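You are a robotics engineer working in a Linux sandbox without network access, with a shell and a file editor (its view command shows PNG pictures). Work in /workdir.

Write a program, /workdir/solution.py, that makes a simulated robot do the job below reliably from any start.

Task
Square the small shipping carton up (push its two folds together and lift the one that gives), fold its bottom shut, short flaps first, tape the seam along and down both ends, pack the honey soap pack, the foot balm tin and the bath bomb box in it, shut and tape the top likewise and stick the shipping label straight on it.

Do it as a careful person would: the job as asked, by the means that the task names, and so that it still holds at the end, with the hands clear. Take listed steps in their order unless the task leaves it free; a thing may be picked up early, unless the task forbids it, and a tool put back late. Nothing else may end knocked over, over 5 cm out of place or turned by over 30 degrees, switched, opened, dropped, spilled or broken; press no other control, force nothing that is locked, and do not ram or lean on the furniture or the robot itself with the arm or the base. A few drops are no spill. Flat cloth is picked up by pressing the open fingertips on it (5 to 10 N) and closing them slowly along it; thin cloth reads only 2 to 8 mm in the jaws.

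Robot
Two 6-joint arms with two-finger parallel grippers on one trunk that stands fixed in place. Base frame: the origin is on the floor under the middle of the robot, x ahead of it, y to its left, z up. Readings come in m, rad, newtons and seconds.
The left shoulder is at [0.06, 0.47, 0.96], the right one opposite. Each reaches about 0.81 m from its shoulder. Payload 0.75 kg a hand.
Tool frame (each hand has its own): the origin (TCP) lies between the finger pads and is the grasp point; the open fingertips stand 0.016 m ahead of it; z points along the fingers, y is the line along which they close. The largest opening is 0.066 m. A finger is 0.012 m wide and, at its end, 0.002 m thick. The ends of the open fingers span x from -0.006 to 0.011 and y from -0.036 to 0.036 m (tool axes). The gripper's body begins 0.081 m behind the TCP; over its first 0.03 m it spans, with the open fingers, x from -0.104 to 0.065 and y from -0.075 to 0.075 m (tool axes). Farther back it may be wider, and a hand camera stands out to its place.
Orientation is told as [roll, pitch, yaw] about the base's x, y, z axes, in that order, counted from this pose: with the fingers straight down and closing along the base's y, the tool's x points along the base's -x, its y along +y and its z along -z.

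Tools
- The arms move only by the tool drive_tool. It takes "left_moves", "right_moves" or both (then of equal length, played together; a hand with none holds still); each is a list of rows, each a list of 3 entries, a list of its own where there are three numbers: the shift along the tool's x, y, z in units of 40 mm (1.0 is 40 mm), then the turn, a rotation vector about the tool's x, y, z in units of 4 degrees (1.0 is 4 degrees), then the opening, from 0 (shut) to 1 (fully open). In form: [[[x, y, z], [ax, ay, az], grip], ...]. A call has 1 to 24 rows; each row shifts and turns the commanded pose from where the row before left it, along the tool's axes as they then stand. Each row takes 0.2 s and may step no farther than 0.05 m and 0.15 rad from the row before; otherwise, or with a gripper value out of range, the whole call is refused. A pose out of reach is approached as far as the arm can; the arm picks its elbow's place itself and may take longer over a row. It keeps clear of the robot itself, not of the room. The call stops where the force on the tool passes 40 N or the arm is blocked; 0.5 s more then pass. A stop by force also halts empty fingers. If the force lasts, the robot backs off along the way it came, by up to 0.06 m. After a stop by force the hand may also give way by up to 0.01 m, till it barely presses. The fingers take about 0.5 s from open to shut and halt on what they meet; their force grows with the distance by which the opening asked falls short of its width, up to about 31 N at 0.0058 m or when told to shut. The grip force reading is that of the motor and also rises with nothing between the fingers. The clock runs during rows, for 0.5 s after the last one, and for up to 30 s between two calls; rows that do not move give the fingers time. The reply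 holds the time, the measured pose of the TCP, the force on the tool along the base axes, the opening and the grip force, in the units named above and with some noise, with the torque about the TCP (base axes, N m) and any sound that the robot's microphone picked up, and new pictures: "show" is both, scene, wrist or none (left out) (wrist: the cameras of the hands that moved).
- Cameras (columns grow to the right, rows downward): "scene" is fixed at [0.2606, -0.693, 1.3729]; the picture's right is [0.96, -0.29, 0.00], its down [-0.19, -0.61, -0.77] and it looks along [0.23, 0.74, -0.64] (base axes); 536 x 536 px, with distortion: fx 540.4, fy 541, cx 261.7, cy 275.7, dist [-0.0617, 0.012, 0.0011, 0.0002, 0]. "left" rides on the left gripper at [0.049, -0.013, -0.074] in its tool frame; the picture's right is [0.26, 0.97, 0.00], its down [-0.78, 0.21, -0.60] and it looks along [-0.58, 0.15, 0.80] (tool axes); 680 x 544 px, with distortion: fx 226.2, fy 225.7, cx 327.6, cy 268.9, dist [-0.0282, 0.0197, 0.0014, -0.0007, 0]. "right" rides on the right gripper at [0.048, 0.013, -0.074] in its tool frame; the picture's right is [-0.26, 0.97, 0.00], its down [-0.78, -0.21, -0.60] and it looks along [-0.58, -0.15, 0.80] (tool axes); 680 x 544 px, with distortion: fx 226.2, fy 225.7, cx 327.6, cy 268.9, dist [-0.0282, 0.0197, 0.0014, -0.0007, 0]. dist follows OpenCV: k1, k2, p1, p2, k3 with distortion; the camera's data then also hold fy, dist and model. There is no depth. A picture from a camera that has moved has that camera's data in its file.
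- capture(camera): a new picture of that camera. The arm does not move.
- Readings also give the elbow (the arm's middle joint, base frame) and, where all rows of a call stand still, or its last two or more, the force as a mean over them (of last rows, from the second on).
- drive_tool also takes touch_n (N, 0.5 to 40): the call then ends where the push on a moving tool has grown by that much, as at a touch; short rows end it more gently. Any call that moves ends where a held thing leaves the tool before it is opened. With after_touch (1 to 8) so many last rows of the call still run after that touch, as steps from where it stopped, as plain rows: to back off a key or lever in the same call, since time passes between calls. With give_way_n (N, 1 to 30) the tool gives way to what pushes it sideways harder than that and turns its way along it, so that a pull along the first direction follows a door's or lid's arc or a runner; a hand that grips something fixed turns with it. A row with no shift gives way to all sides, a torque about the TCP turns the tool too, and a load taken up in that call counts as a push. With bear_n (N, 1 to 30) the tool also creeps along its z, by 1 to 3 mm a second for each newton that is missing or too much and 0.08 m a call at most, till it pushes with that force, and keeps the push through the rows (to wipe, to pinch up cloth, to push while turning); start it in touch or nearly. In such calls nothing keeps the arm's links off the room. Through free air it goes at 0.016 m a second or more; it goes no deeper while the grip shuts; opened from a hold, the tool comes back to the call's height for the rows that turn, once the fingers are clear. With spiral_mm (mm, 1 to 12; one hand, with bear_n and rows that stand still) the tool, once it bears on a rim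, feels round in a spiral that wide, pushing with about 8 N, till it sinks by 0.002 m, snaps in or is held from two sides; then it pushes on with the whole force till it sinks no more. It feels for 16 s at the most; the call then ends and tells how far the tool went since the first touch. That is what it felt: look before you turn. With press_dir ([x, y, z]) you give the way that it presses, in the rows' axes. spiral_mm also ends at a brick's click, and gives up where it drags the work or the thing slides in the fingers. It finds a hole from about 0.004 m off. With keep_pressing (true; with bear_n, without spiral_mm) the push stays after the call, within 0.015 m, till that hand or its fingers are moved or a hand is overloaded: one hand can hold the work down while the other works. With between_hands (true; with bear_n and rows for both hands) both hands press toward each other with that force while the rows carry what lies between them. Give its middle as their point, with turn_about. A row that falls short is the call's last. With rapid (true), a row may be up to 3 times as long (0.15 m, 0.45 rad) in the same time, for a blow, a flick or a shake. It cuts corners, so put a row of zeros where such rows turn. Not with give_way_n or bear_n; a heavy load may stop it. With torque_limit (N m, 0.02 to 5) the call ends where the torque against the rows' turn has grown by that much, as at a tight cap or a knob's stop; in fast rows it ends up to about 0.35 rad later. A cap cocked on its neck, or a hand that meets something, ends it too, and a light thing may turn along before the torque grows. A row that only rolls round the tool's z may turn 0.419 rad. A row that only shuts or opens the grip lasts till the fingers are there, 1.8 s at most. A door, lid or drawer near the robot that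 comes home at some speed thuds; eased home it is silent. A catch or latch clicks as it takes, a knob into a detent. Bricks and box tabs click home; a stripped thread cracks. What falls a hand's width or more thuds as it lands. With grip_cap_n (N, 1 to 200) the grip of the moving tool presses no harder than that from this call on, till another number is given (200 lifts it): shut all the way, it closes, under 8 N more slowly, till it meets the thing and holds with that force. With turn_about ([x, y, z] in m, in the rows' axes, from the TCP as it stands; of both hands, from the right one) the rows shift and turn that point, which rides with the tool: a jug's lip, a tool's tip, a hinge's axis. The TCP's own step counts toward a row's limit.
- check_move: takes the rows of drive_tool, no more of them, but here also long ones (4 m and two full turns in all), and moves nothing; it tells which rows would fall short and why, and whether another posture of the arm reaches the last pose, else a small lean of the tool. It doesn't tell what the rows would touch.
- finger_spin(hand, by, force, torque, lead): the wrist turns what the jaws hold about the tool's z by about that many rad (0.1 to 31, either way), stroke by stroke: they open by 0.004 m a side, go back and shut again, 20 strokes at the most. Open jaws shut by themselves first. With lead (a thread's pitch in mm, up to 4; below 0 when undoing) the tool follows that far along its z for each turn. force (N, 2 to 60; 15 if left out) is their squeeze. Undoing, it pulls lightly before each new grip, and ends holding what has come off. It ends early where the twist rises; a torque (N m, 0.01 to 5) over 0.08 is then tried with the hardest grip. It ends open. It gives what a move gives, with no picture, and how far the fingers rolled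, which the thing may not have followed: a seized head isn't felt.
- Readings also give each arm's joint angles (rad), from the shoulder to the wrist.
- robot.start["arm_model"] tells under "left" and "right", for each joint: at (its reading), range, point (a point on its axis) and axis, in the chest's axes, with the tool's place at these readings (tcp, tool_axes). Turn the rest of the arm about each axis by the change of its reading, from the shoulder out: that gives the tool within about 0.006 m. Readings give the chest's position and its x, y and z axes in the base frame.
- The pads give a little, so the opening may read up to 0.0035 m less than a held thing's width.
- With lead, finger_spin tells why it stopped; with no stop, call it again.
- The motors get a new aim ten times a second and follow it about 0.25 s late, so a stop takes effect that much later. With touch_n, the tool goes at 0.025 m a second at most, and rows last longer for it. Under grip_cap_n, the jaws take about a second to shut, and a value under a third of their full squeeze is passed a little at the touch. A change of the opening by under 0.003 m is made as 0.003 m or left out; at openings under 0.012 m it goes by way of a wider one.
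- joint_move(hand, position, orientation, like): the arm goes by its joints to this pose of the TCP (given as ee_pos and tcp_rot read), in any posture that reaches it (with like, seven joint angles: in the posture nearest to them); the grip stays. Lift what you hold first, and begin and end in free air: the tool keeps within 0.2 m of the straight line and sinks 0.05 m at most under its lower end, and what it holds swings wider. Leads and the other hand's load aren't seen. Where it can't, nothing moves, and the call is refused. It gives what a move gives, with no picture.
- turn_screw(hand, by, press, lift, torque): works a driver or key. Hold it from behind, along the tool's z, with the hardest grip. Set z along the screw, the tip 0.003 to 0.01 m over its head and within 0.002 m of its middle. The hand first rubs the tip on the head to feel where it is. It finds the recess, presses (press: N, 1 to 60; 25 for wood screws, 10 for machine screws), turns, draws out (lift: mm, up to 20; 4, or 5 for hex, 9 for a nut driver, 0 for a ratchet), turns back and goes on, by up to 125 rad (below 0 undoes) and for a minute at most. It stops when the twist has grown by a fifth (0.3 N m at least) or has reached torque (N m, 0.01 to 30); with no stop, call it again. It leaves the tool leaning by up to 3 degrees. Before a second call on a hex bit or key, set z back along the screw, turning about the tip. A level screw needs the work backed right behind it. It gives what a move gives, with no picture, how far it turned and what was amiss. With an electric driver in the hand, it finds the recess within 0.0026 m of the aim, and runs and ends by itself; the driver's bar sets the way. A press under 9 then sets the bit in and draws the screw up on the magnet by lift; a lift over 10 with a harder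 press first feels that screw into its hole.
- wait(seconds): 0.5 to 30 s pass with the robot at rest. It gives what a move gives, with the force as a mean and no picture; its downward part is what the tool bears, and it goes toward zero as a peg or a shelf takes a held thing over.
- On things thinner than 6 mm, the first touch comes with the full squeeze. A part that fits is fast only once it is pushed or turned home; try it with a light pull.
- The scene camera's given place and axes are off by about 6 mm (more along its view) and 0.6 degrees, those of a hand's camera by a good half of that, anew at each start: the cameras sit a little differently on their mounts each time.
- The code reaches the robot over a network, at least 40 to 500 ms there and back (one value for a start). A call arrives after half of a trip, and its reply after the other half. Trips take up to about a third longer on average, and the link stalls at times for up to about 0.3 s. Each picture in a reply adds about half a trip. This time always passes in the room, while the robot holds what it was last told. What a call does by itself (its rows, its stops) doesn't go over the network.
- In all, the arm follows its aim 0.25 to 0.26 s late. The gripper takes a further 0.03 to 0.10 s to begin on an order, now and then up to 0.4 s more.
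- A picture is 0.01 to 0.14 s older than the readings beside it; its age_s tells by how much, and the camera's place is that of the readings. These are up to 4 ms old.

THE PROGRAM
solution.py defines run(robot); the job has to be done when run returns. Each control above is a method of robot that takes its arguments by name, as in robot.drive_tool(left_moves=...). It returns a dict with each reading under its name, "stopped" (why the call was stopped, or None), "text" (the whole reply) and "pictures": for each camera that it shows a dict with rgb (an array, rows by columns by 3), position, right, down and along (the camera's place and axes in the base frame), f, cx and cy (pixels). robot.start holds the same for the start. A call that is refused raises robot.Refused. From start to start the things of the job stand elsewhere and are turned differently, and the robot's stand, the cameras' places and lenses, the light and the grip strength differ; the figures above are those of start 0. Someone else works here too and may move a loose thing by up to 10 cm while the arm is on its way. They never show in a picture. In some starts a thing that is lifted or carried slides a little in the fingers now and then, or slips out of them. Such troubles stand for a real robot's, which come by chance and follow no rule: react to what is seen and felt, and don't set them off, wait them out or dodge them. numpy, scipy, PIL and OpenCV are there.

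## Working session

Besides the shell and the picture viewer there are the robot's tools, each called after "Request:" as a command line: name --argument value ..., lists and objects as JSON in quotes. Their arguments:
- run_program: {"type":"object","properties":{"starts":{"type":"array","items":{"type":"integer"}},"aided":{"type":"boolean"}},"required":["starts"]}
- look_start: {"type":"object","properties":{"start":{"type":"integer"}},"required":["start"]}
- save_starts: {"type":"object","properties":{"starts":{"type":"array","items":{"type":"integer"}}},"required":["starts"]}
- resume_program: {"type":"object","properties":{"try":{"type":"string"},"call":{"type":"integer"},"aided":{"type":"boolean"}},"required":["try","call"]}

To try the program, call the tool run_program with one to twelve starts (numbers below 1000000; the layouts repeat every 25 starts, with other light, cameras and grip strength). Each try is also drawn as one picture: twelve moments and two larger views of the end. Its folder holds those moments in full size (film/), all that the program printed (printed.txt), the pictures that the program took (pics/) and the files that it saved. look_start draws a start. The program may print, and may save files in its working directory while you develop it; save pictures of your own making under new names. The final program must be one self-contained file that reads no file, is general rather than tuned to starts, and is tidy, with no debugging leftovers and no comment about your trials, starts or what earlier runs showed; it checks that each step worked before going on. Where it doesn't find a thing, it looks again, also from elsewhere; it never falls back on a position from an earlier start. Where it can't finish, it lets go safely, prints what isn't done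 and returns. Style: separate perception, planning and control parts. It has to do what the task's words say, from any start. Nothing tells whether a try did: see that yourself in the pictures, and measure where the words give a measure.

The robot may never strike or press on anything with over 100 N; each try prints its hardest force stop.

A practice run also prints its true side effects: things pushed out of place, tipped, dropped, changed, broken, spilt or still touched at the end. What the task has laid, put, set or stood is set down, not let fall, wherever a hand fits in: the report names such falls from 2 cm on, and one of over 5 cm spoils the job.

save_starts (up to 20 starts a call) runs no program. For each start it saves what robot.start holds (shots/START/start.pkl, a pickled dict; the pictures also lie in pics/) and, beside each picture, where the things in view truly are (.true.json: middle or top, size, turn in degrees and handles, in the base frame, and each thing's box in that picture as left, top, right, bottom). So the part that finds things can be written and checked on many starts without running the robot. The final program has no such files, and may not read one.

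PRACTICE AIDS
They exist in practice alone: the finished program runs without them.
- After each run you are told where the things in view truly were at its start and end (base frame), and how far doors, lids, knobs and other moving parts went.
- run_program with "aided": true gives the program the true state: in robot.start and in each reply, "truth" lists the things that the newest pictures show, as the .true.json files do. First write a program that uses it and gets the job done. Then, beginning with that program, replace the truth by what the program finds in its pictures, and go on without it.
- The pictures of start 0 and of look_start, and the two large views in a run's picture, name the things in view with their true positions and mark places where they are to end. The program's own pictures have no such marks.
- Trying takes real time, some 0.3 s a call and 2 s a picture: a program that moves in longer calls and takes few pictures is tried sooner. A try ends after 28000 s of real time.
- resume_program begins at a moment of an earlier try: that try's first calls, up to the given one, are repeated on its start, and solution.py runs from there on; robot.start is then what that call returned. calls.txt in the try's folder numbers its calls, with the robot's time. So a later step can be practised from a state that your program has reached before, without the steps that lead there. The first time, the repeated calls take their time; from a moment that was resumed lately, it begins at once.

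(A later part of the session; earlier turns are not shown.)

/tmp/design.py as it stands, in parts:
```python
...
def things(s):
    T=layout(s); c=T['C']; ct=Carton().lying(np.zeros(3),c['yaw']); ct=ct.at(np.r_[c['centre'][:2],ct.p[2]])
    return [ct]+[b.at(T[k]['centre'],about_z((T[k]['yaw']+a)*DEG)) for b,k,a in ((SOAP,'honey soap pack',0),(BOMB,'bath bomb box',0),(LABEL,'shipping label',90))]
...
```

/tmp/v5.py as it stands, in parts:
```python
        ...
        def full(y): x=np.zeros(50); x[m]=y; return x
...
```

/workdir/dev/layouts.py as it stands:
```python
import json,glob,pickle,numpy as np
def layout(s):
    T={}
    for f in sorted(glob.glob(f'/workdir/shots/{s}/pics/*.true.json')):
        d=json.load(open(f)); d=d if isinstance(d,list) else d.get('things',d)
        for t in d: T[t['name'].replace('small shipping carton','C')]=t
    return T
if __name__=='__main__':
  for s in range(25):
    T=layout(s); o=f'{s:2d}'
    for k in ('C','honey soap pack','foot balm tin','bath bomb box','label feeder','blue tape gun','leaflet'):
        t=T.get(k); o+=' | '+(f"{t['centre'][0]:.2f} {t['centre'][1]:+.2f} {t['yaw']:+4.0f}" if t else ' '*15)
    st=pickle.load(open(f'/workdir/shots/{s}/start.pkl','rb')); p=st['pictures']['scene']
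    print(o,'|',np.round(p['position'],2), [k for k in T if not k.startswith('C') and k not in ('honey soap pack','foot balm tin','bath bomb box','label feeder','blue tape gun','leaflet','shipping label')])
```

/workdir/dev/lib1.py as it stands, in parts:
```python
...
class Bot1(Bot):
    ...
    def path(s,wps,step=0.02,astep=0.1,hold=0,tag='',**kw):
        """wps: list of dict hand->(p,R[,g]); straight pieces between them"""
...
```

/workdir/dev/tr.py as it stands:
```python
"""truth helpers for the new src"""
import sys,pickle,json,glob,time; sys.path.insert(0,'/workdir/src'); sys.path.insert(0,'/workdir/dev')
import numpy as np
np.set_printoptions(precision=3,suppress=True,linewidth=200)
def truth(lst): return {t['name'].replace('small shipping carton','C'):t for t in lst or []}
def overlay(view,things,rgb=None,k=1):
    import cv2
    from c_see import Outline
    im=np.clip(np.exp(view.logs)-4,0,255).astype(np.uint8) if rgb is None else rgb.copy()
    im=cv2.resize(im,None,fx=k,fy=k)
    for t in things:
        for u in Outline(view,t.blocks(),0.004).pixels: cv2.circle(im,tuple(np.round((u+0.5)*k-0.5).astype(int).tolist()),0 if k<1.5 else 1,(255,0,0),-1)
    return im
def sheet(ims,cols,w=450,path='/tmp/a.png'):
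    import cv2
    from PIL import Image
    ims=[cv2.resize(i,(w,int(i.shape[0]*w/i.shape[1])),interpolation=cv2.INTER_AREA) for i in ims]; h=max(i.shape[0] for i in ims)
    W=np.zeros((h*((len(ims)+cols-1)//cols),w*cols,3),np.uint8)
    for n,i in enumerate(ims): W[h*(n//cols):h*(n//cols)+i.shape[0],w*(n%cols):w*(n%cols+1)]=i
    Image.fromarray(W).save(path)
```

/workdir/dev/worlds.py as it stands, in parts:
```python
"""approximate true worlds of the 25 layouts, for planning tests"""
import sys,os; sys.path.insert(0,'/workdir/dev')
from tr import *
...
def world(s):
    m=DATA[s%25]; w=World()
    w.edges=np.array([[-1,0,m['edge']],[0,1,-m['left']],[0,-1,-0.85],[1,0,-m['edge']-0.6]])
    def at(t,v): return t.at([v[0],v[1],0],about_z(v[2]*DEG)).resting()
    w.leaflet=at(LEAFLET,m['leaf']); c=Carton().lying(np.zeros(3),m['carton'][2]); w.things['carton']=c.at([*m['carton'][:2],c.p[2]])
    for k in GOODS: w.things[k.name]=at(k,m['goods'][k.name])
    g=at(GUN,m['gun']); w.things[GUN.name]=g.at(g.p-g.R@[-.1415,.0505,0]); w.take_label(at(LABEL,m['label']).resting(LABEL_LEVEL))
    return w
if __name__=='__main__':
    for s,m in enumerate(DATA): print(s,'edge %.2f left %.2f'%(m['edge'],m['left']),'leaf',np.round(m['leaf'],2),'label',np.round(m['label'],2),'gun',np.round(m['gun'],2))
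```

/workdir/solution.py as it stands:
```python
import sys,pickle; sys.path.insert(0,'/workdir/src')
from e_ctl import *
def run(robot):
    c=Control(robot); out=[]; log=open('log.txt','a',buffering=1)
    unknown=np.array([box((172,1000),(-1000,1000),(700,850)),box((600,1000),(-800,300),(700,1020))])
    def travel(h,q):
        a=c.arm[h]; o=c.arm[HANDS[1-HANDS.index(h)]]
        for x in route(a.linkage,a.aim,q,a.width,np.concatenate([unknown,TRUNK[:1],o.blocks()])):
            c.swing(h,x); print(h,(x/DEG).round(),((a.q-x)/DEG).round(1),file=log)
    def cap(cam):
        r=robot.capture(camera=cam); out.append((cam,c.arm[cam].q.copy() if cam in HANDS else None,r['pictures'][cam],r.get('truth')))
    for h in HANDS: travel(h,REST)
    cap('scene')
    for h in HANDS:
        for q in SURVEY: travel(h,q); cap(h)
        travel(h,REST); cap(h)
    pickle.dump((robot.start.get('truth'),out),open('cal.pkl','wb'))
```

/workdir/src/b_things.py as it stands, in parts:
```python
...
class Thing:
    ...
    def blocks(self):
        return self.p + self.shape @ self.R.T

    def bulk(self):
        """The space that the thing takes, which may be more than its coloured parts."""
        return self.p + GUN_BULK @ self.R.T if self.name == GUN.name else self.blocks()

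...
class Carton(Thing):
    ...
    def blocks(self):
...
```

```bash
cd /workdir && for r in 032 035 036 041 044 051 052 054; do echo "=== $r"; tail -n +4 runs/${r}_start2/solution.py; done
```

```text
=== 032
def run(robot):
    b=Bot1(robot)
    b.by('away',right=[-0.05,-0.25,0.02],step=0.04)
    b.by('open',left=[0,0,0,0.5],hold=2)
    c,d=box(b); Q=Rz(np.arctan2(d[1],d[0])+np.pi/2)
    H=flap(b,'left bottom')[0]
    b.to('retilt',left=(H+[0,0,0.068],Q@aim(0,115)),hold=1)
    b.by('grip',left=[0,0,0,0],hold=3)
    b.by('lift',left=[0,0,0.018])
    c,d=box(b)
    b.path(carry(b,c,np.array([0.39,-0.08,c[2]])-c,[0,0,-np.arctan2(d[1],d[0])],12,('left',)),tag='turn',hold=1)
    b.by('down',left=[0,0,-0.018],hold=1)
    c,d=box(b); n=np.cross(Z,d); print(c,d)
    H=flap(b,'front bottom')[0]; print(H)
    R=aim(0,70); F=H+0.06*d+[0,0,0.066]
    b.to('pre',right=(F+[0,0,0.06],R,0.6),step=0.03); b.to('pre',right=(F,R),hold=1); b.by('grip',right=[0,0,0,0],hold=3)
    b.cap('scene')
    b.by('open',left=[0,0,0,0.45],hold=2); b.by('up',left=[0,0,0.06],step=0.03)
    c,d=box(b); n=np.cross(Z,d)
    H=flap(b,'left bottom')[0]
    def P(a): return hookpose(H,d,n,a,np.interp(a,[0,45,90,135],[70,75,85,88]),25,off=-0.015,dz=0.008,w=0.03)
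    p,R,g=P(-10); b.to('pre',left=(p+[0,0,0.05],R,g)); b.to('pre',left=P(-10),hold=1)
    lo=-10
    for a in (20,40,70,110,150,160):
        b.path([{'left':P(t)} for t in np.linspace(lo,a,int((a-lo)/7)+1)[1:]],tag='fold%d'%a,hold=1); lo=a
    b.cap('scene')
    b.path([{'left':P(t)} for t in np.arange(150,60,-15)],tag='back',hold=1)
    b.by('up',left=[0,0.04,0.09],step=0.03); b.by('away',left=[0,0.2,0.0],step=0.04); b.cap('scene')
=== 035
def run(robot):
    b=Bot1(robot)
    c,d=box(b); n=np.cross(Z,d)
    H=flap(b,'left bottom')[0]; hold=b.cmd['right']
    def P(a):
        F=np.interp(a,[0,20,28,50],[0,8,8,2])
        t=hookpose(H,d,n,a,np.interp(a,[0,45,90,135],[70,75,85,88]),25,off=np.interp(a,[20,70],[-0.015,-0.038]),dz=np.interp(a,[0,60],[0.012,0.008]),w=0.03,r=np.interp(a,[30,90],[0.064,0.052]))
        return {'left':wz('left',t,F*d),'right':wz('right',hold,-F*d)}
    b.by('up',left=[-0.03,0.05,0.04],step=0.03)
    p,R,g=P(-10)['left']; b.jm('left',p+[0,0,0.06],R,flip=False); b.path([P(-10)],tag='pre',hold=1)
    lo=-10
    for a in (10,20,30,40,70,110,150,160):
        b.path([P(t) for t in np.linspace(lo,a,int((a-lo)/7)+2)[1:]],tag='fold%d'%a,hold=1); lo=a
    b.cap('scene')
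    b.path([P(t) for t in np.arange(150,60,-15)],tag='back',hold=1)
    b.by('up',left=[0,0.04,0.09],step=0.03); b.by('away',left=[0,0.2,0.0],step=0.04)
    c,d=box(b); n=np.cross(Z,d)
    HF=flap(b,'front bottom')[0]; HB=flap(b,'back bottom')[0]
    def B(H,nin,off,a,r=0.062):
        el=np.interp(a,[0,90],[10,22]); R=aim(np.degrees(np.arctan2(nin[1],nin[0])),el); a=np.radians(a)
        return tipto(H+off*d+r*(np.sin(a)*nin+np.cos(a)*Z)+0.008*(-np.cos(a)*nin+np.sin(a)*Z)+[0,0,0.01],R,1.0)
    def W(a):
        F=np.interp(a,[0,20,28,50],[0,12,12,3])
        return {'left':wz('left',B(HB,-n,0.04,a),-F*n),'right':wz('right',hold,F*n)}
    t=W(-25)['left']; b.jm('left',t[0]+[0,0,0.03],t[1])
    b.path([W(-15)],tag='pre',hold=1)
    lo=-15
    for a in (10,15,20,25,30,45,60):
        b.path([W(t) for t in np.linspace(lo,a,int((a-lo)/5)+1)[1:]],tag='fold%d'%a,hold=1); lo=a
    b.path([W(t) for t in (40,20)],tag='back',hold=1); b.by('away',left=[0,0.08,0],hold=1); b.to('rel',right=hold,hold=1); b.cap('scene')
    HF=flap(b,'front bottom')[0]
    b.by('press',right=[0,0,-0.008],hold=1)
    for i in range(5): b.path(carry(b,HF-[0,0,0.008],w=-d*np.radians(8),n=2,hands=('right',)),tag='bend',hold=1)
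    b.cap('scene')
=== 036
def run(robot):
    b=Bot1(robot)
    c,d=box(b); n=np.cross(Z,d)
    p,R=b.cmd['left']; tip=p+0.016*R[:,2]-0.015*R[:,1]*np.sign(R[:,1]@d)
    b.path(carry(b,tip,w=n*np.radians(10),n=2,hands=('left',)),tag='tilt',hold=1)
    for i in range(6):
        b.by('push',left=list(-0.006*d),hold=1)
    b.by('back',left=list(0.06*d),hold=1)
    b.by('up',left=[0,0,0.1],hold=1)
    b.by('up',left=[0,0.04,0.07],step=0.03); b.by('away',left=[0,0.2,0.0],step=0.04)
    b.cap('scene')
=== 041
def run(robot):
    b=Bot1(robot)
    b.last=robot.wait(seconds=30); b.report(('left',),'wait')
    b.by('up',left=[0,0.03,0.08],hold=1); b.by('away',left=[0,0.2,0.03],step=0.04)
    c,d=box(b); yaw=np.degrees(np.arctan2(d[1],d[0])); print(c,d)
    b.by('lift',right=[0,0,0.025],hold=1)
    b.path(carry(b,c,d=[0.39-c[0],-0.04-c[1],0],w=Z*np.radians(-25-yaw),n=5,hands=('right',)),tag='turn')
    b.by('set',right=[0,0,-0.025],hold=1)
    c,d=box(b); n=np.cross(Z,d); hold=b.cmd['right']
    HB=flap(b,'back bottom')[0]; a0=flap(b,'back bottom')[2]
    def W(a):
        F=np.interp(a,[0,30,60,90],[0,2,3,0])
        return {'left':wz('left',forkpose(HB,-n,a,xs=-d),-F*n),'right':wz('right',hold,F*n)}
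    p,R,g=W(a0-15)['left']; b.jm('left',p+0.03*n+0.02*Z,R)
    b.path([W(a0-15)],tag='pre',hold=1)
    lo=a0-15
    for a in (70,90):
        b.path([W(t) for t in np.linspace(lo,a,int((a-lo)/5)+1)[1:]],tag='fold%d'%a,hold=1); lo=a
    b.by('press',left=[0,0,-0.015],hold=1); b.cap('scene')
    b.by('open',right=[0,0,0,0.5],hold=2); b.by('up',right=[0,0,0.06]); b.by('away',right=list(-0.1*n+0.02*Z),step=0.04)
    c,d=box(b); n=np.cross(Z,d)
    HF=flap(b,'front bottom')[0]; hl=b.cmd['left']
    def W(a):
        F=np.interp(a,[-10,0,15,30,80],[0,2,7,7,0])
        return {'right':wz('right',forkpose(HF,n,a,e=np.interp(a,[0,90],[35,55]),r=np.interp(a,[30,90],[0.062,0.052]),xs=-d,dz=0.005),F*n),'left':wz('left',hl,-F*n)}
    t=W(-25)['right']; b.jm('right',t[0]+[0,0,0.02],t[1])
    b.path([W(-15)],tag='pre',hold=1)
    lo=-15
    for a in (20,30,45,60,90):
        b.path([W(t) for t in np.linspace(lo,a,int((a-lo)/5)+1)[1:]],tag='fold%d'%a,hold=1); lo=a
    b.by('press',right=[0,0,-0.012],hold=1); b.cap('scene')
=== 044
def run(robot):
    b=Bot1(robot)
    c,d=box(b); n=np.cross(Z,d); t=-d; top=flap(b,'back bottom')[0][2]; print(top)
    C=np.array([c[0],c[1],top])
    b.by('more',right=[0,0,-0.008],hold=1)
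    b.by('up',left=list(0.03*n+0.08*Z),right=list(-0.03*n+0.08*Z),hold=1)
    b.jm('right',[0.42,-0.553,0.95],aim(0,90),flip=False)
    def V(a,r=0.062):
        R=frame(-Z-t*np.interp(a,[48,80],[0.3,0.0]),x=t)
        a=np.radians(a); return (C+0.07*t+(r*np.cos(a)+0.016+0.004)*Z,R,2*(0.077-r*np.sin(a))/0.066)
    b.by('up',left=[0,0.02,0.08])
    p,R,g=V(48); b.to('over',left=(p+0.07*Z+0.02*t,frame(-Z-0.6*t,x=t),g)); b.to('pre',left=(p+0.02*Z,R,g),hold=1)
    b.path([{'left':V(a)} for a in range(50,91,5)],tag='both',hold=1)
    b.by('press',left=[0,0,-0.008],hold=1); b.by('press',left=[0,0,-0.008],hold=1); b.cap('scene')
    T=truth(b.cap('right')); g=T['blue tape gun']; print(g)
    yaw=np.radians(g['yaw']); u=np.array([np.cos(yaw),np.sin(yaw),0]); v=np.array([-u[1],u[0],0])
    o=np.array(g['centre'])+0.1415*u-0.0505*v
    R=aim(g['yaw'],90)
    p=o-0.195*u+0.033*v; p[2]=0.762
    b.to(right=(p+[0,0,0.06],R,0.7)); b.to(right=(p,R,0.7),step=0.01); b.to('grip',right=(p,R,0),hold=4)
    b.to('lift',right=(p+[0,0,0.24],R),step=0.012,hold=1); gs(b)
    b.to('yaw',right=([0.45,-0.45,1.08],aim(-90,90)),hold=1); gs(b)
    b.to('tilt',right=gunpose(C-0.17*t+0.0*Z,t,0),hold=1); gs(b)
    b.to('pre',right=gunpose(C-0.15*t-0.025*Z,t,-25),hold=1); gs(b); b.cap('scene'); b.cap('left')
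    for k in range(5):
        b.by('in',right=list(0.008*t),hold=1); gs(b)
    b.cap('scene'); b.cap('left')
=== 051
from lib2 import gs
def run(robot):
    b=Dev(robot); T=truth(b.cap('right')); g=T['blue tape gun']; b.cap('scene')
    c,d=box(b); n=np.cross(Z,d); t=-d; C=np.array([c[0],c[1],0.919])
    A=b.arm['right']; L=b.arm['left']
    u=heading(g['yaw']); v=np.cross(Z,u)
    o=np.array(g['centre'])+0.1415*u-0.0505*v
    p=o-0.195*u+0.033*v; p[2]=0.762
    P=Pose(p,axes(-Z,u),0.046)
    b.swing('right',P.back(0.12))
    b.go(right=P.back(0.04)); b.go(right=P,step=0.01); b.go(right=P.but(width=0),hold=4)
    A.load=(2.0,np.array([0.05,0,0.0]))
    b.go(right=P.but(0.08*Z,width=0),step=0.01); gs(b)
    A.load=(4.5,np.array([0.05,0,0.04]))
    b.go(right=P.but(0.26*Z,width=0),step=0.012,hold=1); gs(b); b.cap('scene'); b.cap('right')
    b.swing('right',gunB(np.array([0.55,-0.3,0.92]),heading(130),0)); gs(b); b.cap('scene'); b.cap('right')
    b.go(right=gunB(C-0.17*t+0.02*Z,t,0),hold=1); gl(b,C,t); gs(b); b.cap('scene'); b.cap('right'); b.cap('left')
=== 052
def run(robot):
    b=Dev(robot); b.cap('scene')
    c,d=box(b); n=np.cross(Z,d); t=-d; C=np.array([c[0],c[1],0.919])
    A=b.arm['right']; L=b.arm['left']; A.load=(4.5,np.array([0.065,0,0.05]))
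    off=np.array([0,0.0,-0.001])
    def G(s,z,l,F=(0,0)): return gunB(C+(s+0.005*F[0])*t+z*Z+off,t,l,beta=55).but(push=F[0]*t+F[1]*Z)
    b.go(right=G(-0.145,-0.045,-15),hold=1); r=gl(b,C,t)
    b.tag='in'
    for F in (3,5,6):
        b.go(right=G(-0.126,-0.045,-15,(F,0)),hold=1,step=0.005); gl(b,C,t)
    b.tag='up'
    for z in (-0.03,-0.02,-0.01):
        b.go(right=G(-0.126,z,-15,(6,0)),step=0.005); gl(b,C,t)
    b.tag='over'
    for s,z,l,F in ((-0.126,0.0,-15,(4,0)),(-0.126,0.016,-12,(1,0)),(-0.11,0.018,-12,(1,0)),(-0.105,0.012,-8,(1,-8)),(-0.085,0.012,-5,(1,-8)),(-0.07,0.012,0,(1,-8)),(-0.055,0.012,0,(1,-8))):
        b.go(right=G(s,z,l,F),step=0.005); gl(b,C,t)
    b.tag='left'
    b.swing('left',Pose(L.now.p+0.04*Z+0.01*n,axes(-Z-0.25*t,t)))
    f=forkpose(C+0.077*n-0.04*t-0.002*Z,-n,90,e=48,r=0.032,w=0.045,xs=t)
    b.go(left=f.but(0.06*n+0.07*Z),hold=1)
    b.tag='top'
    for s,l in ((-0.04,0),(-0.01,6),(0.02,10),(0.05,10),(0.08,10),(0.095,10),(0.107,10)):
        b.go(right=G(s,0.012,l,(0,-7)),step=0.005); gl(b,C,t)
    b.cap('scene')
    b.tag='fork'
    b.go(left=f.but(0.01*n+0.02*Z),hold=1); b.go(left=f.but(push=-12*Z-1*n),hold=1)
    b.tag='edge'
    for s,z,l,F in ((0.107,0.016,35,(0,0)),(0.118,0.016,50,(0,0)),(0.131,0.005,58,(0,0)),(0.128,-0.006,58,(-2,0)),(0.126,-0.008,58,(-3,0)),(0.126,-0.008,58,(-4,0)),(0.126,-0.008,58,(-5,0))):
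        b.go(right=G(s,z,l,F),step=0.005,hold=1); gl(b,C,t)
    b.tag='down'
    for z in (-0.016,-0.024,-0.032,-0.04,-0.048,-0.056,-0.064,-0.072):
        b.go(right=G(0.126,z,58,(-5,0)),step=0.005); gl(b,C,t)
    b.cap('scene')
    b.tag='cut'
    for s,z,l in ((0.135,-0.07,58),(0.14,-0.07,45),(0.15,-0.06,35),(0.16,-0.05,25),(0.18,-0.03,25),(0.2,0.0,25),(0.2,0.05,15)):
        b.go(right=G(s,z,l),step=0.01); gl(b,C,t)
    b.go(left=f.but(0.06*n+0.07*Z)); b.cap('scene')
=== 054
from lib2 import gs
def run(robot):
    b=Dev(robot); b.cap('scene')
    for h in HANDS: b.arm[h].set_offset(OFF2[h])
    c,d=box(b); n=np.cross(Z,d); t=-d; C=np.array([c[0],c[1],0.919])
    A=b.arm['right']; L=b.arm['left']; A.load=(4.5,np.array([0.065,0,0.05]))
    def G(s,z,l,F=(0,0)): return gunT(C+(s+0.004*F[0])*t+z*Z,t,l).but(push=F[0]*t+F[1]*Z)
    b.tag='edge'
    for s,z,l,F in ((0.107,0.02,35,(0,0)),(0.135,0.02,55,(0,0)),(0.135,-0.008,55,(0,0)),(0.1255,-0.008,55,(-2,0)),(0.1255,-0.008,55,(-3,0)),(0.1255,-0.008,55,(-4,0)),(0.1255,-0.008,55,(-5,0))):
        b.go(right=G(s,z,l,F),step=0.005,hold=1); gl(b,C,t)
    b.tag='down'
    for z in (-0.016,-0.024,-0.032,-0.04,-0.048,-0.056,-0.064,-0.072,-0.08):
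        b.go(right=G(0.1255,z,55,(-5,0)),step=0.005); gl(b,C,t)
    b.cap('scene')
    b.tag='cut'
    for s,z,l in ((0.1255,-0.08,48),(0.1255,-0.08,42),(0.128,-0.08,37),(0.131,-0.08,32)):
        b.go(right=G(s,z,l,(-3,0)),step=0.005,hold=1); gl(b,C,t)
    b.tag='away'
    for s,z,l in ((0.145,-0.08,35),(0.16,-0.06,35),(0.18,-0.03,25),(0.2,0.0,25),(0.2,0.05,15),(0.15,0.08,5)):
        b.go(right=G(s,z,l),step=0.01); gl(b,C,t)
    b.tag='ret'
    b.go(left=L.pose.but(0.06*n+0.09*Z,push=(0,0,0)))
    b.go(right=G(-0.1,0.08,0),step=0.04)
    b.swing('right',gunT(np.array([0.55,-0.3,0.95]),heading(130),0))
    u=heading(5); v=np.cross(Z,u); p=np.array([0.479,-0.553,0.762])+(0.1415-0.1975)*u+(0.033-0.0505)*v
    P=Pose(p,axes(-Z,u),0.0)
    b.swing('right',P.but(0.24*Z),like=np.array([-16,5,95,0,80,159])*DEG); gs(b)
    b.go(right=P.but(0.13*Z-0.0*u)); gs(b); A.load=(2.0,np.array([0.05,0,0.0]))
    for z in (0.09,0.06,0.03,0.004): b.go(right=P.but(z*Z),step=0.008); gs(b)
    A.load=None; b.go(right=P.but(0.004*Z,width=0.05),hold=3); b.go(right=P.but(0.15*Z,width=0.05)); gs(b)
    b.cap('scene')
    b.swing('left',Pose([0.4,0.25,1.0],aim(-20,70))); b.cap('left'); b.cap('right')
```

```bash
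cd /workdir && for r in 056 057 058; do echo "=== $r"; tail -n +4 runs/${r}_start2/solution.py; done; python3 dev/worlds.py; ls runs/058_start2 runs/060_start9 | head -40; cat runs/058_start2/calls.txt | tail -3
```

```text
=== 056
def run(robot):
    b=Dev(robot)
    for h in HANDS: b.arm[h].set_offset(OFF2[h])
    def lab(cam='right'):
        T=truth(b.cap(cam)); t=T.get('shipping label'); print('     label',t and {k:v for k,v in t.items() if k not in('name','box')})
    b.swing('right',Pose([0.50,-0.10,0.90],aim(70,35,180)))
    R=aim(0,30,-90); P=Pose([0.533,0.125,0.817],R,0.03)
    b.swing('left',P.but([-0.05,0.0,0.07])); b.go(left=P.but([-0.035,0,0.012])); b.settle('left'); lab('left')
    b.go(left=P,step=0.008,hold=1); lab(); b.go(left=P.but(width=0),hold=4); lab()
    for dx,dz in ((0.002,0.015),(0.012,0.04),(0.03,0.07),(0.05,0.1),(0.05,0.14),(-0.03,0.16)):
        b.go(left=P.but([dx,0,dz],width=0),step=0.005); lab()
    lab('scene'); lab('left')
=== 057
def run(robot):
    b=Dev(robot); b.cap('scene')
    c,d=box(b); n=np.cross(Z,d); C=np.array([c[0],c[1],0.919]); print(C,d)
    def lab(cam='right'):
        T=truth(b.cap(cam)); t=T.get('shipping label'); print('     label',t and {k:v for k,v in t.items() if k not in('name','box','size')})
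    b.swing('right',Pose([0.52,-0.2,1.03],aim(90,55)))
    R=aim(0,20,-90); P=Pose([0.529,0.125,0.820],R,0.024)
    b.swing('left',P.but([-0.03,0.03,0.1])); b.go(left=P.but([-0.035,0,0.015])); b.settle('left')
    b.go(left=P,step=0.008,hold=1); b.go(left=P.but(width=0),hold=4); lab('scene')
    b.follow([{'left':P.but([dx,0,dz],width=0)} for dx,dz in ((0.002,0.015),(0.012,0.04),(0.025,0.07),(0.025,0.1),(-0.02,0.2))],step=0.008); lab('scene')
    az=azimuth_of(d); end=C+0.037*n+0.057*d
    def hold(a,el): return Pose(end-0.111*np.cos(a*DEG)*d+(0.111*np.sin(a*DEG)+0.002)*Z,aim(az,el,-90),0)
    b.go(left=hold(33,20).but([0,0,0.03])); b.settle('left'); lab()
    b.go(left=hold(33,20),step=0.005); lab()
    b.go(left=hold(20,20),step=0.005); lab()
    b.go(left=hold(6,20),step=0.005); lab(); lab('scene')
=== 058
def run(robot):
    b=Dev(robot); b.cap('scene')
    c,d=box(b); n=np.cross(Z,d); C=np.array([c[0],c[1],0.919]); print(C,d)
    def lab(cam='scene'):
        T=truth(b.cap(cam)); t=T.get('shipping label'); print('     label',t and {k:v for k,v in t.items() if k not in('name','box','size')})
    M=C+0.037*n
    Rr=aim(110,60)
    def poke(s,w,F=0,z=0.0): return tip_at(M+s*d+w*n+z*Z,Rr,0.0,-F*Z)
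    b.go(right=poke(0.03,0,0,0.05)); b.settle('right')
    b.go(right=poke(0.03,0,0,0.005),step=0.008); b.go(right=poke(0.03,0,6),hold=2); lab()
    P=b.arm['left'].pose
    b.go(left=P.but([0,0,0.004],width=0.012),hold=3); lab()
    b.go(left=P.but(-0.015*d+0.005*Z,width=0.012),step=0.004); lab()
    b.go(left=P.but(-0.04*d+0.01*Z,width=0.012),step=0.005); lab()
    b.go(left=P.but(-0.04*d+0.08*Z+0.05*n,width=0.03)); lab('left')
    b.go(right=poke(0.03,0,0,0.03)); lab(); lab('right')
    for s in (0.0,-0.025,-0.05):
        b.follow([{'right':p} for p in (poke(s,0,0,0.012),poke(s,0,0,0.002),poke(s,0,6),poke(s,0,6))],step=0.005,hold=1)
        b.go(right=poke(s,0,0,0.015)); lab('left')
0 edge 0.33 left 0.79 leaf [ 0.78 -0.06 -3.18] label [ 0.62  0.24 -8.  ] gun [  0.59  -0.47 -11.  ]
1 edge 0.28 left 0.69 leaf [ 0.8  -0.29 -0.39] label [0.58 0.08 0.  ] gun [ 0.48 -0.6   5.  ]
2 edge 0.27 left 0.48 leaf [ 0.8  -0.22 -0.39] label [0.58 0.12 0.  ] gun [ 0.48 -0.55  5.  ]
3 edge 0.28 left 0.49 leaf [ 0.78 -0.29  5.  ] label [ 0.64  0.1  27.  ] gun [ 0.51 -0.56 -4.  ]
4 edge 0.34 left 0.43 leaf [ 0.84 -0.4  -1.01] label [  0.56   0.11 -12.  ] gun [ 0.55 -0.6   5.  ]
5 edge 0.23 left 0.38 leaf [ 0.73 -0.43 -7.  ] label [  0.57   0.05 -17.  ] gun [ 0.45 -0.63 -1.  ]
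6 edge 0.27 left 0.30 leaf [ 0.78 -0.38  7.  ] label [ 0.6   0.06 -9.  ] gun [ 0.49 -0.59 -2.  ]
7 edge 0.27 left 0.41 leaf [ 0.8  -0.24 -8.73] label [0.57 0.09 3.  ] gun [  0.5   -0.56 -12.  ]
8 edge 0.29 left 0.34 leaf [ 0.76 -0.16 15.25] label [0.58 0.12 3.  ] gun [ 0.61 -0.62  4.  ]
9 edge 0.33 left 0.47 leaf [ 0.81 -0.19 -6.98] label [ 0.6   0.08 22.  ] gun [ 0.56 -0.52 -4.  ]
10 edge 0.18 left 0.38 leaf [ 0.68 -0.28 -0.36] label [ 0.5   0.05 -3.  ] gun [ 0.42 -0.63  7.  ]
11 edge 0.20 left 0.48 leaf [ 0.64 -0.22 -1.  ] label [0.54 0.13 3.  ] gun [ 0.5  -0.57 20.  ]
12 edge 0.29 left 0.69 leaf [ 0.81 -0.22  0.41] label [0.58 0.12 0.  ] gun [ 0.54 -0.57  0.  ]
13 edge 0.27 left 0.48 leaf [ 0.66 -0.2   0.  ] label [ 0.54  0.21 -3.  ] gun [ 0.52 -0.57  0.  ]
14 edge 0.23 left 0.41 leaf [ 0.7  -0.23  0.43] label [ 0.55  0.1  18.  ] gun [ 0.49 -0.54  5.  ]
15 edge 0.29 left 0.34 leaf [ 0.8  -0.23  0.  ] label [0.58 0.12 0.  ] gun [ 0.54 -0.57  0.  ]
16 edge 0.28 left 0.44 leaf [ 0.83 -0.22 -2.95] label [  0.56   0.2  -36.  ] gun [ 0.5  -0.48 20.  ]
17 edge 0.24 left 0.47 leaf [ 0.72 -0.07  1.  ] label [ 0.53  0.17 -1.  ] gun [ 0.49 -0.57  0.  ]
18 edge 0.28 left 0.37 leaf [ 0.82 -0.24  0.68] label [  0.57  -0.02 -11.  ] gun [ 0.49 -0.63 -2.  ]
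19 edge 0.23 left 0.46 leaf [ 0.75 -0.22 -6.  ] label [  0.54   0.06 -14.  ] gun [ 0.48 -0.57  0.  ]
20 edge 0.34 left 0.45 leaf [ 0.88 -0.19 -3.34] label [ 0.64  0.17 -4.  ] gun [ 0.59 -0.57  0.  ]
21 edge 0.37 left 0.55 leaf [ 0.79 -0.12 -8.24] label [ 0.62  0.24 10.  ] gun [ 0.62 -0.57  0.  ]
22 edge 0.19 left 0.36 leaf [ 0.64 -0.29  1.  ] label [ 0.53  0.   -3.  ] gun [ 0.41 -0.63 22.  ]
23 edge 0.19 left 0.76 leaf [ 0.69 -0.31 -1.28] label [ 0.51 -0.09 13.  ] gun [ 0.44 -0.57  8.  ]
24 edge 0.34 left 0.51 leaf [ 0.86 -0.16  0.26] label [0.64 0.18 0.  ] gun [ 0.59 -0.57  0.  ]
runs/058_start2:
calls.txt
data.pkl
film
film.png
log.txt
pics
printed.txt
solution.py

runs/060_start9:
cal.pkl
calls.txt
film
film.png
log.txt
pics
printed.txt
solution.py
282 519.5 s drive_tool
283 520.5 s drive_tool
284 520.7 s capture
```

View /workdir/start0/pics/000_scene.png

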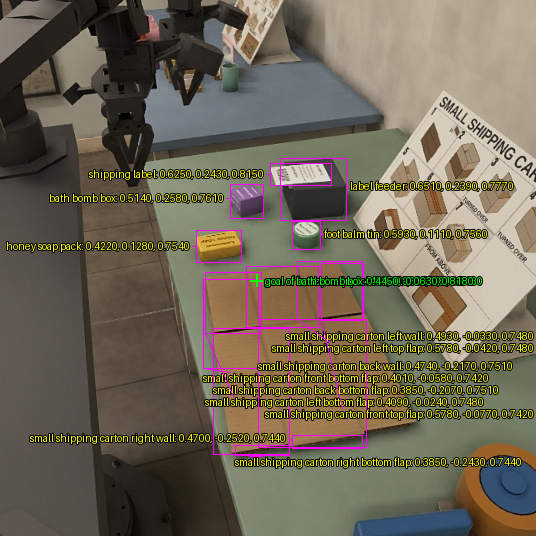

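```bash
cd /workdir && cat > dev/top.py <<'E'
"""top view drawings"""
import sys; sys.path.insert(0,'/workdir/dev')
from worlds import *
K=420
def px(p): return np.stack([(0.55-p[...,1])*K,(0.95-p[...,0])*K],-1)
def draw(im,blocks,col,fill=False):
    for b in blocks:
        h=cv2.convexHull(px(b).astype(np.int32))
        cv2.fillConvexPoly(im,h,col) if fill else cv2.polylines(im,[h],True,col,1)
def top(w,title='',extra=()):
    im=np.full((int(0.85*K),int(1.3*K),3),255,np.uint8)
    yy,xx=np.meshgrid(0.55-np.arange(im.shape[1])/K,0.95-np.arange(im.shape[0])/K)
    im[(np.stack([xx,yy],-1)@w.edges[:,:2].T+w.edges[:,2]).max(-1)<0]=(215,235,215)
    draw(im,TRUNK,(90,90,90),True)
    for h in HANDS: cv2.circle(im,tuple(px(SHOULDER[h]).astype(int).tolist()),int(0.6*K),(170,170,170),1)
    draw(im,w.leaflet.blocks(),(230,200,200),True); draw(im,w.feeder.blocks(),(60,60,60),True)
    for n,t in w.things.items():
        if n=='carton': draw(im,t.blocks(),(150,100,40))
        else: draw(im,t.bulk(),{'h':(230,200,0),'b':(160,60,200),'f':(0,160,80),'l':(250,250,250),'t':(40,80,220)}[n[0]],True)
    for b,c in extra: draw(im,b,c)
    cv2.putText(im,title,(5,20),0,0.7,(0,0,0),2)
    return im
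if __name__=='__main__':
    sheet([top(world(s),str(s)) for s in range(25)],5,380)
E
python3 dev/top.py
```

```text
(no output)
```

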